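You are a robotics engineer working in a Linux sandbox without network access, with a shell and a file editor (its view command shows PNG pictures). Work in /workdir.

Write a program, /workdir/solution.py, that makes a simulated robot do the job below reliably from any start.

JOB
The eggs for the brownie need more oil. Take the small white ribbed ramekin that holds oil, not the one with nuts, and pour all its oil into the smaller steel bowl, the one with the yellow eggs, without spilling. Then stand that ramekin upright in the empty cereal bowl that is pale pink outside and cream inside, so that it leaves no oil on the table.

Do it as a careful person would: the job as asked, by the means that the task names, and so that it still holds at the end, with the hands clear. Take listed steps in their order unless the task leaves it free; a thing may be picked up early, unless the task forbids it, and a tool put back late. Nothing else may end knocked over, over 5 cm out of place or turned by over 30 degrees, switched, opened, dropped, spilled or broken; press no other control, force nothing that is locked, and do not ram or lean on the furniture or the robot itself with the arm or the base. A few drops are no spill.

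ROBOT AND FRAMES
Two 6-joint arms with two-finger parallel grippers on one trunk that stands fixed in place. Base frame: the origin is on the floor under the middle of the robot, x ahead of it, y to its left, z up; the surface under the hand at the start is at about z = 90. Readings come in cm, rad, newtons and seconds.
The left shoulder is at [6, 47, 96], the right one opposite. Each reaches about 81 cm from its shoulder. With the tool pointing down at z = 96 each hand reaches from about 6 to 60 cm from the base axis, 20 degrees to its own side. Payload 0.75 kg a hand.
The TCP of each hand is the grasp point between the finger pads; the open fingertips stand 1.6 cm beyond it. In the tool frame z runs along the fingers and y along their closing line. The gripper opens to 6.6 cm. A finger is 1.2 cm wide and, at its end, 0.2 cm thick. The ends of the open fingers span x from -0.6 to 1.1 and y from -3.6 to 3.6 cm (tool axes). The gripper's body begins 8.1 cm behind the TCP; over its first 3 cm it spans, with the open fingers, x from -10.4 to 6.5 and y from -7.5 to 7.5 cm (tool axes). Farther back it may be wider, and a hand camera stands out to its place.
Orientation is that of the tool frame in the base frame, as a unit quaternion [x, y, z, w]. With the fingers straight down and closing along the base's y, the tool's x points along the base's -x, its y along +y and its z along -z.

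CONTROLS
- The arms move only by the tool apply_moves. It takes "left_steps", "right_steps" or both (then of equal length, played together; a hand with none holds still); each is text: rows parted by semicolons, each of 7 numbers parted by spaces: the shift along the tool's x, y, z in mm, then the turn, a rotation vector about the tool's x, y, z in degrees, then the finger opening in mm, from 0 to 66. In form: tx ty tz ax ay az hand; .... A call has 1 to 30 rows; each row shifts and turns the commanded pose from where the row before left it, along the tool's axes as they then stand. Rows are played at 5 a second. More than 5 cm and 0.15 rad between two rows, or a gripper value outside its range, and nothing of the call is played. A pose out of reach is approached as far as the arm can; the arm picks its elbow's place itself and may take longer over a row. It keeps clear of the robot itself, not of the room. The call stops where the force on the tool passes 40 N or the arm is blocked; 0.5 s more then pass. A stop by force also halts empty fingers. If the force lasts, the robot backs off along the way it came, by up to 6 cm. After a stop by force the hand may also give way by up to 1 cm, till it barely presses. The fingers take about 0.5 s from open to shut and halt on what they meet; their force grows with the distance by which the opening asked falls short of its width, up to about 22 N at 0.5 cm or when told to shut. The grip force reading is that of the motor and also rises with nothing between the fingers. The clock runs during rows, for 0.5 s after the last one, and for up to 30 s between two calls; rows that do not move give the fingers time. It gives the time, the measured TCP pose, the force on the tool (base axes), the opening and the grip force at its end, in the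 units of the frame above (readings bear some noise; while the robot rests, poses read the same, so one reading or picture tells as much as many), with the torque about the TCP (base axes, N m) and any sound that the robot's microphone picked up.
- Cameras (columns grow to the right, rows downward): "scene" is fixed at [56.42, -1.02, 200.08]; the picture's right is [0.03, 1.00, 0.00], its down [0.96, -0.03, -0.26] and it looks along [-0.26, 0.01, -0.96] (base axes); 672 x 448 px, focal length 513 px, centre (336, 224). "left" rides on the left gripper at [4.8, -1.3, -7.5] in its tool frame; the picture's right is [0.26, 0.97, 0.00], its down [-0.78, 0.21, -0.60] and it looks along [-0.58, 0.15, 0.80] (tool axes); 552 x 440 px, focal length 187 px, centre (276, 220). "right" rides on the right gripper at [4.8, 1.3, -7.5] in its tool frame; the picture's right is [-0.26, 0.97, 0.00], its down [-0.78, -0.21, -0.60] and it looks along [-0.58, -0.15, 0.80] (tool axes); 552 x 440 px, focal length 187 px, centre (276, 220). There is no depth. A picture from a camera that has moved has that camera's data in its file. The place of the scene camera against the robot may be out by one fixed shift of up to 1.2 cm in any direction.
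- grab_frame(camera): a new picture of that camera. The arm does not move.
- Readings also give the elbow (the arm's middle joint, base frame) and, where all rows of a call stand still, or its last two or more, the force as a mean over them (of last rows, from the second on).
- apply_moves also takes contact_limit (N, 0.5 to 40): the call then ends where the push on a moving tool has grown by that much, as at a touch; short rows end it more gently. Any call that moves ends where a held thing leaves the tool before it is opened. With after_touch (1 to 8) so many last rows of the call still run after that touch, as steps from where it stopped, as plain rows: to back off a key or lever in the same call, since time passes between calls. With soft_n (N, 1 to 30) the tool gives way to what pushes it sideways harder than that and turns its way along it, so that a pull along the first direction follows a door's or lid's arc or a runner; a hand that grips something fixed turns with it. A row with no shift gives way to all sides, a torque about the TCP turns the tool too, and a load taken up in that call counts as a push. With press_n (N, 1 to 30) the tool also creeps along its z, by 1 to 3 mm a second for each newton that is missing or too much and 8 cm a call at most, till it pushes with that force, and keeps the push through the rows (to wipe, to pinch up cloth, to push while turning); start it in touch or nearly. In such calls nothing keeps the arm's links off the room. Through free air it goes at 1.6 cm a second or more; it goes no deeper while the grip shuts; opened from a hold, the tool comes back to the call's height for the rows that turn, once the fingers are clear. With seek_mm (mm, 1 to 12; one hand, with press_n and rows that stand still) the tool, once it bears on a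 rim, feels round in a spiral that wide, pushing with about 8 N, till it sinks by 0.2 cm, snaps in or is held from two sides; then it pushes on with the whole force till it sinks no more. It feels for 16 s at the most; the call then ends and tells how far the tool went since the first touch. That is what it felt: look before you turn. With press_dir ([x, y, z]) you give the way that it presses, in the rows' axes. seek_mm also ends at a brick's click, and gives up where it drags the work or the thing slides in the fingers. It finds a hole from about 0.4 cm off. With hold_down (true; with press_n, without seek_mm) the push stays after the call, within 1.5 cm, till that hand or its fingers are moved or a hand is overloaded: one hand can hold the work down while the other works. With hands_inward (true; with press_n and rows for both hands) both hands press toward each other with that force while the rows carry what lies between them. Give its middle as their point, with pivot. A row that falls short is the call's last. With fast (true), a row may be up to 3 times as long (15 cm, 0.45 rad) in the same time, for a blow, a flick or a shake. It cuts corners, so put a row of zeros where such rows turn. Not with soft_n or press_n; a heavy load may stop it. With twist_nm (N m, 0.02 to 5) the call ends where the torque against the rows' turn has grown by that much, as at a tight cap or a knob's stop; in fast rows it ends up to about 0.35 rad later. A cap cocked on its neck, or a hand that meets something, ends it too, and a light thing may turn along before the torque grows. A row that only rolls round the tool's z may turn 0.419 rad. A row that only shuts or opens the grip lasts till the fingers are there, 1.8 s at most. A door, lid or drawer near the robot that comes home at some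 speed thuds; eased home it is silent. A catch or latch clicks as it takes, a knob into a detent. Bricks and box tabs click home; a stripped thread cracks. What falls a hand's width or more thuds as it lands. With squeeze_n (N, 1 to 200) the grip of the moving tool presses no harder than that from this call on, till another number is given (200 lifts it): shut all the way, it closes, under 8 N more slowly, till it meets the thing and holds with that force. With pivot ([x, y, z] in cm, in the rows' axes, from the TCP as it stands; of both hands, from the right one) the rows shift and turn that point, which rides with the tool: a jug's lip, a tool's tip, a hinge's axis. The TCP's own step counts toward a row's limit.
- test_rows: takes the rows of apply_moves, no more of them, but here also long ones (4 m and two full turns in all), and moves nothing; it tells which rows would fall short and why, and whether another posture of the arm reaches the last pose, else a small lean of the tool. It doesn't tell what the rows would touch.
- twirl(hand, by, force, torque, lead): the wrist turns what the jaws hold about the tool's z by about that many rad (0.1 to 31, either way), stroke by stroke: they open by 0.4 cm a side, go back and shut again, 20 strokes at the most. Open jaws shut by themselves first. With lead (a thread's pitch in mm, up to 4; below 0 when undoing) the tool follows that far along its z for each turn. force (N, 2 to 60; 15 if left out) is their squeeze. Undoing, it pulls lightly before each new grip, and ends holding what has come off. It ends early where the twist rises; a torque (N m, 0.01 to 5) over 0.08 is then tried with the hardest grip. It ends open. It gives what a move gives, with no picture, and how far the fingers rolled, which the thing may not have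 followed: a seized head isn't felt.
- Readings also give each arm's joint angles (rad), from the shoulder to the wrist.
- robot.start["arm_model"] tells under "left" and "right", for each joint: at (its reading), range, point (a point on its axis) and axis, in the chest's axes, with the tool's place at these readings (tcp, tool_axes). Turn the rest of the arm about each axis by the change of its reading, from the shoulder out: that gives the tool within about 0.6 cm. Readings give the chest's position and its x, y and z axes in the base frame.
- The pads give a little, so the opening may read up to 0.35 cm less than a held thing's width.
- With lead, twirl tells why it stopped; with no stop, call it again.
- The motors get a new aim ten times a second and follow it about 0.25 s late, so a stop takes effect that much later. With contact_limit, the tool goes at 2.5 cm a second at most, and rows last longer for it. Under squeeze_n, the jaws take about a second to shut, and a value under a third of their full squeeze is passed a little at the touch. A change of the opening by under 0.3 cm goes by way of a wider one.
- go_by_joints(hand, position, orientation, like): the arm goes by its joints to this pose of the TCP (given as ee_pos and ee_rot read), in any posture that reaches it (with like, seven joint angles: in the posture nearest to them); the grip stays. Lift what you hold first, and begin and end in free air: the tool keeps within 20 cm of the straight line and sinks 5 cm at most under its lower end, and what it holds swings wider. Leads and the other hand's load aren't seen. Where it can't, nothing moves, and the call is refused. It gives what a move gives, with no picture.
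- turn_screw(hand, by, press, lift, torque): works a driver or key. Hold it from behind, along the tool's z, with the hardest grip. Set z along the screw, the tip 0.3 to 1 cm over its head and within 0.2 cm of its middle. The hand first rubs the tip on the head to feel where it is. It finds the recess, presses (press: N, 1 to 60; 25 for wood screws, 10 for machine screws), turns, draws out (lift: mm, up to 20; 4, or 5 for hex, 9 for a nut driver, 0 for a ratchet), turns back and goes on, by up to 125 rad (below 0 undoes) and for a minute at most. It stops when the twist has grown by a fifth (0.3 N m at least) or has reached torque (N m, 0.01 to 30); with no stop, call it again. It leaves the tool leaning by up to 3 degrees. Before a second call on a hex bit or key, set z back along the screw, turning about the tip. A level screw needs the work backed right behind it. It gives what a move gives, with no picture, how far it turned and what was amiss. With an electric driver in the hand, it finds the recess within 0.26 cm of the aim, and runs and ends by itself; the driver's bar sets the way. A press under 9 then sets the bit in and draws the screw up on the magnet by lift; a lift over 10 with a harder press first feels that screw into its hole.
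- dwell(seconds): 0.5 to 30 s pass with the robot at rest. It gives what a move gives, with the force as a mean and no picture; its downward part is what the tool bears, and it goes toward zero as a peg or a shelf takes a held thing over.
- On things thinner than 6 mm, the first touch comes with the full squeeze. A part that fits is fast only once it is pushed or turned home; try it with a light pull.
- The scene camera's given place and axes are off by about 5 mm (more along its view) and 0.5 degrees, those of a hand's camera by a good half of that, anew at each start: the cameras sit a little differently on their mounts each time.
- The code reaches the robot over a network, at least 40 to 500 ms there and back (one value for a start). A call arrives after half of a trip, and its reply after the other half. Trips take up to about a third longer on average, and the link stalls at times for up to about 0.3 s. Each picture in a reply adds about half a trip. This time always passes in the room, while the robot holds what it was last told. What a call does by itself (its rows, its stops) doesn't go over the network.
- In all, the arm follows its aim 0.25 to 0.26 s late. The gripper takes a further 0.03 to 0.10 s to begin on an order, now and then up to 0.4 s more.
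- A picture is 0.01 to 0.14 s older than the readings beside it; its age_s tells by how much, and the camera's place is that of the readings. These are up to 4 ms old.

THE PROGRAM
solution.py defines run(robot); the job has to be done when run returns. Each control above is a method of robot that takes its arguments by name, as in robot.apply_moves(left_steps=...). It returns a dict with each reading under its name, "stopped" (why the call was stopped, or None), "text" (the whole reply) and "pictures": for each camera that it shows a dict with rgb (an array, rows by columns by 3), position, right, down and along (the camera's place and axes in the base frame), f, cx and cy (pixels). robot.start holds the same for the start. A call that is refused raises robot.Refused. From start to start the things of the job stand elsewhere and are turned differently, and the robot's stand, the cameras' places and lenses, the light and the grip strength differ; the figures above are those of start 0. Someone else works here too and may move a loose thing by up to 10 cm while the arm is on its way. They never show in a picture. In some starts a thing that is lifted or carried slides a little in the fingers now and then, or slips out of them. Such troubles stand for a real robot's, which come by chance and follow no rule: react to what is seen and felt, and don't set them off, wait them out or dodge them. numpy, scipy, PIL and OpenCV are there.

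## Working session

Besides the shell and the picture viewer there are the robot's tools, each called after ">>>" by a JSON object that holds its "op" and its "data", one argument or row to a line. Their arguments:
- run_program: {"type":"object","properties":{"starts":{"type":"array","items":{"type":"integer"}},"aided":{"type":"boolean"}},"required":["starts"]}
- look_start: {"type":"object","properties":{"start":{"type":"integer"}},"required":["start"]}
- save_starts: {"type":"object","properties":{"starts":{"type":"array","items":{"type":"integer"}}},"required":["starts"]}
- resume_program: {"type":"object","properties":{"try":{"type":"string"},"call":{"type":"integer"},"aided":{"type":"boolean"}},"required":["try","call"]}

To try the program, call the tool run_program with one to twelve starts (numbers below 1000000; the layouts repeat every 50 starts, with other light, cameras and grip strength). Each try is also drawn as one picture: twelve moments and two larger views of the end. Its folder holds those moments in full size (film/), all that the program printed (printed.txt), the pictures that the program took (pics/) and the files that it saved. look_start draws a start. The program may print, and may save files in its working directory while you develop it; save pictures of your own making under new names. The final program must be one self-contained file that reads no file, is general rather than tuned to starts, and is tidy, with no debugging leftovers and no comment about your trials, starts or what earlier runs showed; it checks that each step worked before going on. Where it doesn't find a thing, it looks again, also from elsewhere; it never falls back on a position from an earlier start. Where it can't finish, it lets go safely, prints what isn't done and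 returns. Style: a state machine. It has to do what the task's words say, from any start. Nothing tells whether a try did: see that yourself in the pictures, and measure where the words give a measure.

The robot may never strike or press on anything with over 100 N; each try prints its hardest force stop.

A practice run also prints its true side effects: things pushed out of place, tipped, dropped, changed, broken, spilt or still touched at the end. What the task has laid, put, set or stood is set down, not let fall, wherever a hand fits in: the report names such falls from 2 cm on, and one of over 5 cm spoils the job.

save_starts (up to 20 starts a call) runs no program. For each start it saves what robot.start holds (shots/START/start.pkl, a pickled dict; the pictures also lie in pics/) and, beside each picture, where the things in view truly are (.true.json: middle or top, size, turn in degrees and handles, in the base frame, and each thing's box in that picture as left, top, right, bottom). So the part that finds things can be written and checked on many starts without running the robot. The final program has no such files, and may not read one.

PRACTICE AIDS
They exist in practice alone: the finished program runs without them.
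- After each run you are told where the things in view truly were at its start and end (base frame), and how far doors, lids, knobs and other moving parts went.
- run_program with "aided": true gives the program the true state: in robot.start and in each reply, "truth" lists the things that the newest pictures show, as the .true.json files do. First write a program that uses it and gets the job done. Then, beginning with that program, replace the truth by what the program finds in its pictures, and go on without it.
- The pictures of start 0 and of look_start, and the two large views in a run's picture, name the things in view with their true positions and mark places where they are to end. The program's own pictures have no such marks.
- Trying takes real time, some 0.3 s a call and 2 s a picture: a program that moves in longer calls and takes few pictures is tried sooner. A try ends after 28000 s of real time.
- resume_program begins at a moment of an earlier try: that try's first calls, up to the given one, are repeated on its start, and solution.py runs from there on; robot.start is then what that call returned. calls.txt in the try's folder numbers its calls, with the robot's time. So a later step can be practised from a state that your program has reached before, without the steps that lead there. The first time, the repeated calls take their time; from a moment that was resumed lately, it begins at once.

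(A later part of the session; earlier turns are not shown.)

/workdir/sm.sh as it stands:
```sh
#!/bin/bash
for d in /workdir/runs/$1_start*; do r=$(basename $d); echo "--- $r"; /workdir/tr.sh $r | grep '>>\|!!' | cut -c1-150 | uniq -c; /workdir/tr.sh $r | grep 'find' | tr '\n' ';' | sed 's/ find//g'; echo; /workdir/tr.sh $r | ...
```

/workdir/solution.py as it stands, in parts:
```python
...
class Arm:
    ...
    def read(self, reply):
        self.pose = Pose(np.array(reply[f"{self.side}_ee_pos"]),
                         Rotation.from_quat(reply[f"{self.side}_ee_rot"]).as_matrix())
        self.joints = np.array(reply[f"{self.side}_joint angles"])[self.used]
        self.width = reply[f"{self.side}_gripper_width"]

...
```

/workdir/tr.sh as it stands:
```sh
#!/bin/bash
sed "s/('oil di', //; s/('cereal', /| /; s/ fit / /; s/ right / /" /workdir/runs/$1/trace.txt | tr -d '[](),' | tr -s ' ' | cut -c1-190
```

>>> {"op": "run_program", "data": {
  "starts": [152,154,155,157,12],
  "aided": true
}}

```text
start 152: the program ran to its end; ended at 101 s after 46 calls; force stops 0; side effects: none; picture: runs/018_start152/film.png
truly, at the start (base frame, cm): oil dish middle [30.3, 1.4, 92.3], turned -180.0 degrees; small mixing bowl middle [48.2, 3.9, 95.0], turned 90.0 degrees; pink bowl top [54.9, -16.0, 90.7], turned 2.0 degrees; cake tin middle [41.5, -38.5, 93.7], turned 90.0 degrees; silicone spatula middle [41.5, -54.5, 90.6], turned -178.0 degrees; lid middle [34.0, 75.0, 102.0], turned 75.0 degrees; hazelnut dish middle [42.0, 64.5, 92.3], turned 90.0 degrees; whisk middle [42.5, -64.0, 92.7], turned 168.0 degrees; cocoa tin middle [34.0, 75.0, 96.3], turned 75.0 degrees; fork middle [57.3, 34.4, 98.0], turned -111.0 degrees; large mixing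 bowl middle [52.2, 28.4, 96.1], turned 90.0 degrees; wooden spoon middle [59.5, -59.5, 90.8], turned 93.0 degrees; lid middle [35.0, 87.0, 106.7], turned 90.0 degrees; sugar jar middle [35.0, 87.0, 98.2], turned 90.0 degrees; serving tray middle [51.9, 17.2, 91.5], turned 90.0 degrees
truly, at the end (base frame, cm): oil dish middle [55.1, -16.3, 94.0], turned 158.0 degrees; small mixing bowl middle [48.2, 3.9, 95.0], turned 90.0 degrees; pink bowl top [55.0, -16.1, 90.7], turned 2.0 degrees; cake tin middle [41.5, -38.5, 93.7], turned 90.0 degrees; silicone spatula middle [41.5, -54.5, 90.6], turned -178.0 degrees; lid middle [34.0, 75.0, 102.0], turned 75.0 degrees; hazelnut dish middle [42.0, 64.5, 92.3], turned 90.0 degrees; cocoa tin middle [34.0, 75.0, 96.3], turned 75.0 degrees; fork middle [57.3, 34.3, 98.0], turned -110.0 degrees; large mixing bowl middle [52.2, 28.4, 96.1], turned 90.0 degrees; whisk middle [42.5, -64.0, 92.7], turned 168.0 degrees; lid middle [35.0, 87.0, 106.7], turned 90.0 degrees; wooden spoon middle [59.5, -59.5, 90.8], turned 93.0 degrees; sugar jar middle [35.0, 87.0, 98.2], turned 90.0 degrees; serving tray middle [51.9, 17.2, 91.5], turned 90.0 degrees
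truly, parts that move: small hanging ring turns from 8 (shut) to 100 (open) degrees: 90 at the start, 90 to 90 on the way, 90 at the end; large hanging ring turns from 8 (shut) to 100 (open) degrees: 33.5 at the start, 33.5 to 34.3 on the way, 34.3 at the end

start 154: the program ran to its end; ended at 277 s after 129 calls; force stops 0; side effects: none; picture: runs/018_start154/film.png
truly, at the start (base frame, cm): oil dish middle [30.0, -1.2, 92.3], turned 91.0 degrees; small mixing bowl middle [48.2, 8.9, 95.0], turned 90.0 degrees; pink bowl top [57.3, -12.4, 90.7], turned 169.0 degrees; silicone spatula middle [41.5, -49.5, 90.6], turned -178.0 degrees; cake tin middle [41.5, -33.5, 93.7], turned 90.0 degrees; whisk middle [42.5, -59.0, 92.7], turned 168.0 degrees; large mixing bowl middle [52.2, 33.4, 96.1], turned 90.0 degrees; fork middle [57.3, 39.4, 98.0], turned -111.0 degrees; hazelnut dish middle [42.0, 69.5, 92.3], turned 90.0 degrees; lid middle [34.0, 80.0, 102.0], turned 75.0 degrees; small hanging ring middle [40.3, 15.1, 96.5], turned to 90.0 degrees (shut 8.0, open 100.0); cocoa tin middle [34.0, 80.0, 96.3], turned 75.0 degrees; wooden spoon middle [59.5, -54.5, 90.8], turned 93.0 degrees; serving tray middle [51.9, 22.2, 91.5], turned 90.0 degrees; large hanging ring middle [63.2, 23.3, 99.2], turned to 33.0 degrees (shut 8.0, open 100.0)
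truly, at the end (base frame, cm): oil dish middle [58.3, -12.1, 94.0], turned 109.0 degrees; small mixing bowl middle [48.2, 8.9, 95.0], turned 90.0 degrees; pink bowl top [58.1, -12.1, 90.7], turned 174.0 degrees; silicone spatula middle [41.5, -49.5, 90.6], turned -178.0 degrees; cake tin middle [41.5, -33.5, 93.7], turned 90.0 degrees; large mixing bowl middle [52.2, 33.4, 96.1], turned 90.0 degrees; whisk middle [42.5, -59.0, 92.7], turned 168.0 degrees; fork middle [57.1, 39.1, 97.9], turned -110.0 degrees; hazelnut dish middle [42.0, 69.5, 92.3], turned 90.0 degrees; lid middle [34.0, 80.0, 102.0], turned 75.0 degrees; small hanging ring middle [40.3, 15.1, 96.5], turned to 90.0 degrees (shut 8.0, open 100.0); cocoa tin middle [34.0, 80.0, 96.3], turned 75.0 degrees; wooden spoon middle [59.5, -54.5, 90.8], turned 93.0 degrees; serving tray middle [51.9, 22.2, 91.5], turned 90.0 degrees; large hanging ring middle [63.1, 23.4, 99.0], turned to 38.9 degrees (shut 8.0, open 100.0)
truly, parts that move: small hanging ring turns from 8 (shut) to 100 (open) degrees: 90 at the start, 90 to 90 on the way, 90 at the end; large hanging ring turns from 8 (shut) to 100 (open) degrees: 33 at the start, 33 to 38.9 on the way, 38.9 at the end; split ring turns from -70 (shut) to 70 (open) degrees: 0 at the start, 0 to 0 on the way, 0 at the end
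lift: stopped in row 8 (right hand): the held thing left the tool; the commanded pose is now the measured one
lift: the hand camera does not show the held ramekin where it should be
aim: stopped in row 1 (right hand): the held thing left the tool; the commanded pose is now the measured one
approach: the ramekin has been moved

start 155: the program ran to its end; ended at 106 s after 46 calls; force stops 0; side effects: none; picture: runs/018_start155/film.png
truly, at the start (base frame, cm): oil dish middle [30.0, -8.7, 92.3], turned -91.0 degrees; small mixing bowl middle [48.2, 8.9, 95.0], turned 90.0 degrees; pink bowl top [54.6, -14.5, 90.7], turned -6.0 degrees; silicone spatula middle [41.5, -49.5, 90.6], turned -178.0 degrees; cake tin middle [41.5, -33.5, 93.7], turned 90.0 degrees; whisk middle [42.5, -59.0, 92.7], turned 168.0 degrees; large mixing bowl middle [52.2, 33.4, 96.1], turned 90.0 degrees; fork middle [57.3, 39.4, 98.0], turned -111.0 degrees; hazelnut dish middle [42.0, 69.5, 92.3], turned 90.0 degrees; lid middle [34.0, 80.0, 102.0], turned 75.0 degrees; small hanging ring middle [40.3, 15.1, 96.5], turned to 90.0 degrees (shut 8.0, open 100.0); wooden spoon middle [59.5, -54.5, 90.8], turned 93.0 degrees; cocoa tin middle [34.0, 80.0, 96.3], turned 75.0 degrees; serving tray middle [51.9, 22.2, 91.5], turned 90.0 degrees; large hanging ring middle [63.2, 23.3, 99.2], turned to 33.0 degrees (shut 8.0, open 100.0)
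truly, at the end (base frame, cm): oil dish middle [54.0, -14.1, 94.0], turned -120.0 degrees; small mixing bowl middle [48.2, 8.9, 95.0], turned 90.0 degrees; pink bowl top [54.1, -14.2, 90.7], turned -7.0 degrees; silicone spatula middle [41.5, -49.5, 90.6], turned -178.0 degrees; cake tin middle [41.5, -33.5, 93.7], turned 90.0 degrees; large mixing bowl middle [52.2, 33.4, 96.1], turned 90.0 degrees; whisk middle [42.5, -59.0, 92.7], turned 168.0 degrees; fork middle [57.3, 39.3, 98.0], turned -110.0 degrees; hazelnut dish middle [42.0, 69.5, 92.3], turned 90.0 degrees; lid middle [34.0, 80.0, 102.0], turned 75.0 degrees; small hanging ring middle [40.3, 15.1, 96.5], turned to 90.0 degrees (shut 8.0, open 100.0); cocoa tin middle [34.0, 80.0, 96.3], turned 75.0 degrees; wooden spoon middle [59.5, -54.5, 90.8], turned 93.0 degrees; serving tray middle [51.9, 22.2, 91.5], turned 90.0 degrees; large hanging ring middle [63.2, 23.4, 99.2], turned to 34.6 degrees (shut 8.0, open 100.0)
truly, parts that move: small hanging ring turns from 8 (shut) to 100 (open) degrees: 90 at the start, 90 to 90 on the way, 90 at the end; large hanging ring turns from 8 (shut) to 100 (open) degrees: 33 at the start, 33 to 34.6 on the way, 34.6 at the end

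start 157: the program ran to its end; ended at 101 s after 46 calls; force stops 0; side effects: none; picture: runs/018_start157/film.png
truly, at the start (base frame, cm): oil dish middle [30.4, 9.0, 92.3], turned 92.0 degrees; small mixing bowl middle [48.2, 3.9, 95.0], turned 90.0 degrees; pink bowl top [48.1, -18.1, 90.7], turned -89.0 degrees; silicone spatula middle [41.5, -54.5, 90.6], turned -178.0 degrees; cake tin middle [41.5, -38.5, 93.7], turned 90.0 degrees; lid middle [34.0, 75.0, 102.0], turned 75.0 degrees; hazelnut dish middle [42.0, 64.5, 92.3], turned 90.0 degrees; whisk middle [42.5, -64.0, 92.7], turned 168.0 degrees; fork middle [57.3, 34.4, 98.0], turned -111.0 degrees; cocoa tin middle [34.0, 75.0, 96.3], turned 75.0 degrees; large mixing bowl middle [52.2, 28.4, 96.1], turned 90.0 degrees; wooden spoon middle [59.5, -59.5, 90.8], turned 93.0 degrees; cereal bowl middle [48.1, -18.1, 93.1], turned -89.0 degrees; lid middle [35.0, 87.0, 106.7], turned 90.0 degrees; small hanging ring middle [40.3, 10.1, 96.5], turned to 90.0 degrees (shut 8.0, open 100.0); serving tray middle [51.9, 17.2, 91.5], turned 90.0 degrees
truly, at the end (base frame, cm): oil dish middle [47.7, -17.9, 94.0], turned 60.0 degrees; small mixing bowl middle [48.2, 3.9, 95.0], turned 90.0 degrees; pink bowl top [47.8, -18.0, 90.7], turned -90.0 degrees; cake tin middle [41.5, -38.5, 93.7], turned 90.0 degrees; silicone spatula middle [41.5, -54.5, 90.6], turned -178.0 degrees; lid middle [34.0, 75.0, 102.0], turned 75.0 degrees; hazelnut dish middle [42.0, 64.5, 92.3], turned 90.0 degrees; fork middle [57.3, 34.3, 98.0], turned -110.0 degrees; cocoa tin middle [34.0, 75.0, 96.3], turned 75.0 degrees; large mixing bowl middle [52.2, 28.4, 96.1], turned 90.0 degrees; whisk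 middle [42.5, -64.0, 92.7], turned 168.0 degrees; lid middle [35.0, 87.0, 106.7], turned 90.0 degrees; wooden spoon middle [59.5, -59.5, 90.8], turned 93.0 degrees; small hanging ring middle [40.3, 10.1, 96.5], turned to 90.0 degrees (shut 8.0, open 100.0); cereal bowl middle [47.8, -18.0, 93.1], turned -90.0 degrees; serving tray middle [51.9, 17.2, 91.5], turned 90.0 degrees
truly, parts that move: small hanging ring turns from 8 (shut) to 100 (open) degrees: 90 at the start, 90 to 90 on the way, 90 at the end

start 12: the program ran to its end; ended at 121 s after 50 calls; force stops 0; side effects: none; picture: runs/018_start12/film.png
truly, at the start (base frame, cm): oil dish middle [32.2, 6.0, 92.3], turned 90.0 degrees; small mixing bowl middle [48.2, 13.9, 95.0], turned 90.0 degrees; pink bowl top [42.7, -8.4, 90.7], turned -16.0 degrees; silicone spatula middle [41.5, -44.5, 90.6], turned -178.0 degrees; whisk middle [42.5, -54.0, 92.7], turned 168.0 degrees; large mixing bowl middle [52.2, 38.4, 96.1], turned 90.0 degrees; cake tin middle [41.5, -28.5, 93.7], turned 90.0 degrees; fork middle [57.3, 44.4, 98.0], turned -111.0 degrees; small hanging ring middle [40.3, 20.1, 96.5], turned to 90.0 degrees (shut 8.0, open 100.0); hazelnut dish middle [42.0, 74.5, 92.3], turned 90.0 degrees; wooden spoon middle [59.5, -49.5, 90.8], turned 93.0 degrees; serving tray middle [51.9, 27.2, 91.5], turned 90.0 degrees; lid middle [34.0, 85.0, 102.0], turned 75.0 degrees; large hanging ring middle [63.2, 28.3, 99.2], turned to 33.0 degrees (shut 8.0, open 100.0); cocoa tin middle [34.0, 85.0, 96.3], turned 75.0 degrees; split ring middle [64.5, 27.9, 97.3], turned to 0.0 degrees (shut -70.0, open 70.0)
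truly, at the end (base frame, cm): oil dish middle [42.8, -8.6, 94.1], turned 80.0 degrees; small mixing bowl middle [48.2, 13.9, 95.0], turned 90.0 degrees; pink bowl top [42.8, -8.5, 90.7], turned -15.0 degrees; silicone spatula middle [41.5, -44.5, 90.6], turned -178.0 degrees; large mixing bowl middle [52.2, 38.4, 96.1], turned 90.0 degrees; whisk middle [42.5, -54.0, 92.7], turned 168.0 degrees; fork middle [57.3, 44.3, 98.0], turned -110.0 degrees; cake tin middle [41.5, -28.5, 93.7], turned 90.0 degrees; small hanging ring middle [40.3, 20.1, 96.5], turned to 90.0 degrees (shut 8.0, open 100.0); hazelnut dish middle [42.0, 74.5, 92.3], turned 90.0 degrees; serving tray middle [51.9, 27.2, 91.5], turned 90.0 degrees; wooden spoon middle [59.5, -49.5, 90.8], turned 93.0 degrees; lid middle [34.0, 85.0, 102.0], turned 75.0 degrees; large hanging ring middle [63.2, 28.4, 99.2], turned to 34.9 degrees (shut 8.0, open 100.0); split ring middle [64.5, 28.0, 97.3], turned to 0.0 degrees (shut -70.0, open 70.0); cocoa tin middle [34.0, 85.0, 96.3], turned 75.0 degrees
truly, parts that move: small hanging ring turns from 8 (shut) to 100 (open) degrees: 90 at the start, 90 to 90 on the way, 90 at the end; large hanging ring turns from 8 (shut) to 100 (open) degrees: 33 at the start, 33 to 34.9 on the way, 34.9 at the end; split ring turns from -70 (shut) to 70 (open) degrees: 0 at the start, 0 to 0 on the way, 0 at the end
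```

```bash
cd /workdir && ./sm.sh 018 | grep -v '^ egg\|^ full\|^ cere' | cut -c1-260; ./tr.sh 018_start154 | sed -n '/== lift/,$p' | grep -v '^ find\|== withdraw' | cut -c1-125 | awk '/== (lift|put_back|aim|level|set_down|verify)/{p=1} /== (survey|carry)/{p=0; print} p' | head -90
```

```text
--- 018_start12
 fing.79 full.53 full.53 full.53 full.62 held.65 held.69 held.69 held.71 held.67 held.75 cere.63 held.72 cere.66 empt.67
hold 0.2 4.06 -1. -3.7 -2.5;hold 0.04 4.12 -0.92 -8.5 -2. ;
 pic 44 43.1 -8.7 94.3 1 | 42.8 -8.5 93.1 2; pic 46 43.0 -8.6 94.0 5 | 42.8 -8.5 93.1 0; pic 48 42.8 -8.6 94.1 2 | 42.8 -8.5 93.1 0;
--- 018_start152
 fing.87 full.57 full.60 held.62 held.69 held.64 held.63 held.61 held.66 cere.70 held.62 cere.67 empt.63
hold 0.26 3.98 -0.92 -0.3 2.3;hold 0.2 4.1 -0.84 -8.6 -0.2;
 pic 40 55.2 -16.3 94.2 1 | 55.1 -16.2 93.2 2; pic 42 55.1 -16.3 94.0 4 | 55.0 -16.1 93.1 0; pic 44 55.1 -16.3 94.0 3 | 55.0 -16.1 93.1 0;
--- 018_start154
      1 !! 60 't: 139.1' 'stopped in row 8 right hand: the held thing left the tool; the commanded pose is now the measured one'
      1 >> lift: stopped in row 8 right hand: the held thing left the tool; the commanded pose is now the measured one
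      1 >> lift: the hand camera does not show the held ramekin where it should be
      1 !! 85 't: 184.0' 'stopped in row 1 right hand: the held thing left the tool; the commanded pose is now the measured one'
      1 >> aim: stopped in row 1 right hand: the held thing left the tool; the commanded pose is now the measured one
      1 >> approach: the ramekin has been moved
 fing.81 full.57 full.61 held.63 held.62 held.69 held.64 held.69 held.56 cere.62 held.58 cere.64 empt.66 held.53 held.47 held.46 empt.60 empt.67 held.58 held.58 held.58 empt.61 empt.71 held.63 held.63 cere.67 held.65 cere.62 empt.66
hold 0.09 4.08 -0.82 -4.5 -2. ;hold 0.09 4.08 -0.69 -1. -1.5;
 pic 42 57.8 -12.4 94.3 12 | 57.3 -12.4 93.1 0; pic 44 57.8 -12.3 94.1 11 | 57.3 -12.4 93.1 0; pic 46 57.6 -12.3 94.1 7 | 57.3 -12.5 93.1 0; pic 59 58.2 -12.4 96.8 11 | 57.8 -12.8 93.1 0; pic 61 57.7 -12.4 94.0 3 | 57.8 -12.6 93.1 0; pic 63 57.7 -12.4 94.0 3 |
--- 018_start155
 fing.81 full.61 full.58 held.59 held.60 held.61 held.69 held.69 held.60 cere.66 held.62 cere.63 empt.66
hold 0.29 3.97 -0.98 -1. -0.7;hold 0.18 4.1 -0.86 -0.6 -1.6;
 pic 40 54.2 -14.4 94.2 1 | 54.4 -14.4 93.2 3; pic 42 54.0 -14.1 94.1 2 | 54.1 -14.1 93.1 1; pic 44 54.0 -14.1 94.0 4 | 54.1 -14.2 93.1 0;
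--- 018_start157
 fing.88 full.64 full.63 held.68 held.65 held.64 held.67 held.68 held.66 cere.69 held.68 cere.68 empt.62
hold 0.22 3.97 -0.97 -0. -0.4;hold 0.24 3.94 -0.95 -3.4 -0.3;
 pic 40 48.0 -18.0 94.1 2 | 48.1 -18.1 93.1 0; pic 42 47.8 -17.9 94.1 2 | 47.8 -18.0 93.1 0; pic 44 47.7 -17.9 94.0 3 | 47.8 -18.0 93.1 0;
== lift
 mv 16 r t 30.9 26.7 1.4 96.3 err 0.03 0.04 0.39 F 2. 2. -12. w 0.7 el 1.71 lead -29 0 -8 4
 pic 17 30.4 -1.0 95.0 6 | 57.3 -12.4 93.1 0
 held 30.15 -0.71 97.55 d 0.05 0.13 -0.04 ax -4.6 -5.5 sc 0.63 hold 0.11 4.1 -0.82 -4.4 -2.1
 mv 18 r t 35.8 26.7 1.5 107. err -0.37 0.08 0.04 F 0. 2. -11. w 0.7 el 1.47 lead -28 0 -10 4
== carry
== level
 mv 31 r t 79.2 35.8 3.4 107.6 err -0.18 0.02 -0.63 F 11. 17. 2. w 0.52 el 0.78 lead -38 -12 -1 10
== aim
 pic 32 scene 39.2 1.3 104.9 9 | 57.3 -12.4 93.1 0
 mv 33 r t 82.1 34.3 0.9 111.3 err -0.19 0.13 -0.02 F 2. 5. -8. w 0.52 el 0.78 lead -39 -12 -1 10
 mv 34 r t 84.5 34.8 2. 106.6 err -0.09 0.05 0.37 F 7. 12. 6. w 0.48 el 0.94 lead -39 -12 -1 16
 mv 35 r t 89.3 53.9 -9.3 104.6 err -0.14 0.44 0.69 F -21. -15. -9. w 0.42 el 0.81 lead -39 -12 -1 16
 pic 36 56.7 -11.9 103.0 20 | 57.3 -12.4 93.1 0
 held 56.61 -12.14 104.9 d 0.33 0.11 -1.06 ax -13.7 -12.5 sc 0.56 hold -0.36 4.31 0.32 -23.2 -1.5
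 cere 57.66 -12.44 96.29 d 0.23 -0.44 -0.02 ax -1.9 3.1 sc 0.62
 mv 37 r t 94.2 54.7 -8.7 102.8 err -0.07 0.25 -0.01 F -15. -14. -8. w 0.42 el 0.83 lead -39 -12 -1 15
 pic 38 57.6 -11.8 100.9 19 | 57.3 -12.4 93.1 0
 held 57.09 -11.91 103.27 d -0.4 -0.15 0.4 ax -18. -8.7 sc 0.58 hold -0.11 4.22 -0.18 -24.4 -1.3
 cere 57.58 -12.31 96.37 d -0.08 0.13 0.08 ax -2.1 3.5 sc 0.64
== set_down
 mv 39 r t 99.5 55. -8.7 99. err 0.2 0. 0.59 F -20. -18. -10. w 0.42 el 0.82 lead -39 -9 5 15
 mv 40 r t 101.7 55.1 -8.8 97.2 err -0.1 0.18 0.04 F 2. 1. 3. w 0.42 el 0.83 lead -39 -10 5 18
 mv 41 r t 104.1 55.1 -8.9 96. err -0.05 -0.12 0.23 F -2. -1. 4. w 0.42 el 0.84 lead -39 -10 5 18
 pic 42 57.8 -12.4 94.3 12 | 57.3 -12.4 93.1 0
 pic 44 57.8 -12.3 94.1 11 | 57.3 -12.4 93.1 0
 mv 45 r t 110.0 55. -9.1 101.5 err 0.02 0.1 -0.54 F 15. 12. 1. w 0.85 el 0.83 lead -39 -10 5 18
== verify
 pic 46 57.6 -12.3 94.1 7 | 57.3 -12.5 93.1 0
 empt 57.49 -12.31 96.56 d -0.04 0.1 -0.22 ax -10.1 -2. sc 0.66
== grasp
 mv 48 r t 115.3 54.9 -8.8 98.8 err -0.14 -0.06 -0.7 F 16. 14. 0. w 1.57 el 1.34 lead -43 -10 5 12
 mv 49 r t 117.2 54.9 -8.8 98.8 err -0.16 -0.1 -0.44 F 5. 4. -7. w 1.57 el 1.34 lead -45 -10 1 12
 mv 50 r t 119.0 54.9 -8.8 98.8 err -0.05 -0. -0.1 F 1. 1. -8. w 1.57 el 1.33 lead -46 -10 1 12
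 mv 51 r t 121.6 55.5 -8.7 95.9 err -0.15 0.03 0.44 F 1. 2. 6. w 1.58 el 1.36 lead -46 -10 1 12
 mv 52 r t 123.4 55.5 -8.7 95.6 err -0.05 0.07 0.5 F -3. -3. 4. w 1.58 el 1.36 lead -46 -4 1 12
 mv 53 r t 125.2 55.5 -8.7 95.6 err 0.01 0.07 0.26 F -2. 1. 6. w 1.58 el 1.36 lead -46 0 -1 12
 mv 54 r t 127.0 55.5 -8.7 95.6 err 0.02 0.05 0.23 F -12. -8. 2. w 1.58 el 1.36 lead -46 1 3 12
== lift
 mv 58 r t 133.7 55.5 -8.6 98.3 err 0.01 -0.03 0.56 F -0. 1. -11. w 0.67 el 1.31 lead -39 1 2 12
 pic 59 58.2 -12.4 96.8 11 | 57.8 -12.8 93.1 0
 held 57.59 -12.14 99.58 d 0.05 0.14 -0.26 ax -11.7 -6.2 sc 0.53 hold 0.2 4.02 -0.62 -3. -2.5
 held 58.08 -12.32 99.09 d 0.54 -0.04 -0.75 ax -11. -8.3 sc 0.47 hold 0.02 4.43 -0.22 -3.7 -4.6
 held 58.63 -12.22 98.64 d 1.09 0.06 -1.2 ax -7.2 -8.5 sc 0.46 hold -0.39 4.69 0.12 -0.6 -6.9
!! 60 't: 139.1' 'stopped in row 8 right hand: the held thing left the tool; the commanded pose is now the measured one'
 mv 60 r t 139.1 55.6 -8.7 107. err 0.12 -0.02 -1.68 F 7. 5. 5. w 0.0 el 1.17 lead -39 1 2 12
>> lift: stopped in row 8 right hand: the held thing left the tool; the commanded pose is now the measured one
== recover
 pic 61 57.7 -12.4 94.0 3 | 57.8 -12.6 93.1 0
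 pic 63 57.7 -12.4 94.0 3 | 57.8 -12.6 93.1 0
== survey
== lift
 mv 81 r t 178.6 55.7 -8.6 98. err -0.05 0.04 1.33 F 2. 1. -10. w 0.88 el 1.12 lead -25 12 -15 2
 pic 82 57.9 -11.8 94.1 9 | 58.1 -12.1 93.1 0
 held 58.09 -11.81 96.66 d 0.43 0.38 -3.25 ax 0.3 -6.5 sc 0.58 hold -0.09 4.31 2.22 -1. -4.8
 held 58.09 -11.81 96.66 d 0.43 0.38 -3.25 ax 0.3 -6.5 sc 0.58 hold -0.1 4.31 2.22 -1. -4.8
 held 58.09 -11.81 96.66 d 0.43 0.38 -3.25 ax 0.3 -6.5 sc 0.58 hold -0.1 4.31 2.22 -1. -4.8
>> lift: the hand camera does not show the held ramekin where it should be
== recover
 pic 83 scene 57.9 -11.8 94.1 9 | 58.1 -12.1 93.1 0
== aim
 pic 84 scene 57.9 -11.8 94.1 9 | 58.1 -12.1 93.1 0
!! 85 't: 184.0' 'stopped in row 1 right hand: the held thing left the tool; the commanded pose is now the measured one'
 mv 85 r t 184.0 54.9 -9.1 107. err 0.84 0.55 -6.89 F 2. 0. 1. w 0.0 el 1.12 lead -25 12 -15 2
>> aim: stopped in row 1 right hand: the held thing left the tool; the commanded pose is now the measured one
== recover
 pic 86 57.9 -11.8 94.1 9 | 58.1 -12.1 93.1 0
 pic 88 57.9 -11.8 94.1 9 | 58.1 -12.1 93.1 0
== survey
== survey
== lift
 mv 112 r t 239.4 56.1 -8.2 98.8 err -0.01 0.07 0.85 F 2. 2. -10. w 0.6 el 1.10 lead -18 16 -14 5
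 pic 113 58.1 -11.7 97.4 12 | 58.2 -12.1 93.1 0
 held 58.2 -11.74 99.75 d 0.1 0.14 -0.08 ax 1.2 -8.4 sc 0.63 hold 0.14 4.08 -0.7 -0.7 -1.2
 mv 114 r t 244.2 55.2 -8.8 107. err 0.04 -0.08 0.33 F 4. 4. -9. w 0.59 el 0.93 lead -15 16 -13 5
== aim
 pic 115 scene 57.2 -12.4 105.1 12 | 58.2 -12.1 93.1 0
 mv 116 r t 246.9 53.8 -10.2 104.5 err 0.06 -0.1 -0.11 F 21. 17. 4. w 0.6 el 1.06 lead -13 16 -13 0
 pic 117 55.8 -14.0 102.6 4 | 58.2 -12.1 93.1 0
 held 55.84 -13.8 105.23 d -0.12 -0.04 0.12 ax -1.3 -0.6 sc 0.63 hold 0.24 4.05 -0.8 -2. -0.9
 cere 58.51 -12.06 96.24 d 0.01 -0.13 0.01 ax -2.1 3.2 sc 0.67
 mv 118 r t 252.0 55.2 -8.9 101.7 err 0.02 -0.02 0.23 F -18. -16. -8. w 0.59 el 0.96 lead -13 16 -9 0
 pic 119 57.2 -12.8 100.2 2 | 58.2 -12.1 93.1 0
 held 57.4 -12.36 102.78 d 0.16 0.06 -0.16 ax -0.8 2.9 sc 0.65 hold 0.09 4.08 -0.69 -1. -1.5
 cere 58.43 -11.94 96.36 d -0.08 0.12 0.12 ax -1.8 3.6 sc 0.62
== set_down
 mv 120 r t 257.0 56.2 -8.4 98.5 err -0.02 0.04 0.09 F 2. 1. 4. w 0.51 el 0.98 lead -13 15 -9 4
 mv 121 r t 259.1 56.2 -8.5 96.7 err 0.16 -0.09 -0.04 F 2. 3. 5. w 0.51 el 1.04 lead -13 15 -9 4
 mv 122 r t 261.3 56.3 -8.5 95.5 err -0.13 0.32 0.17 F 5. 5. 5. w 0.5 el 1.07 lead -13 15 -9 4
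 pic 123 58.4 -12.1 94.1 4 | 58.2 -12.1 93.1 0
```

```bash
cd /workdir && cat mk.sh && ./mk.sh && awk 'length>100' solution.py | wc -l && grep -n -i -E "hook|truth|debug|trial|start [0-9]|open\(" solution.py; wc -l solution.py; python -c "import ast;ast.parse(open('solution.py').read())"
```

```text
#!/bin/bash
cd /workdir; cat src/[a-y]*.py > solution.py; [ "$1" = dev ] && cat dev/hook.py $2 >> solution.py; python3 -m py_compile solution.py
0
931 solution.py
```

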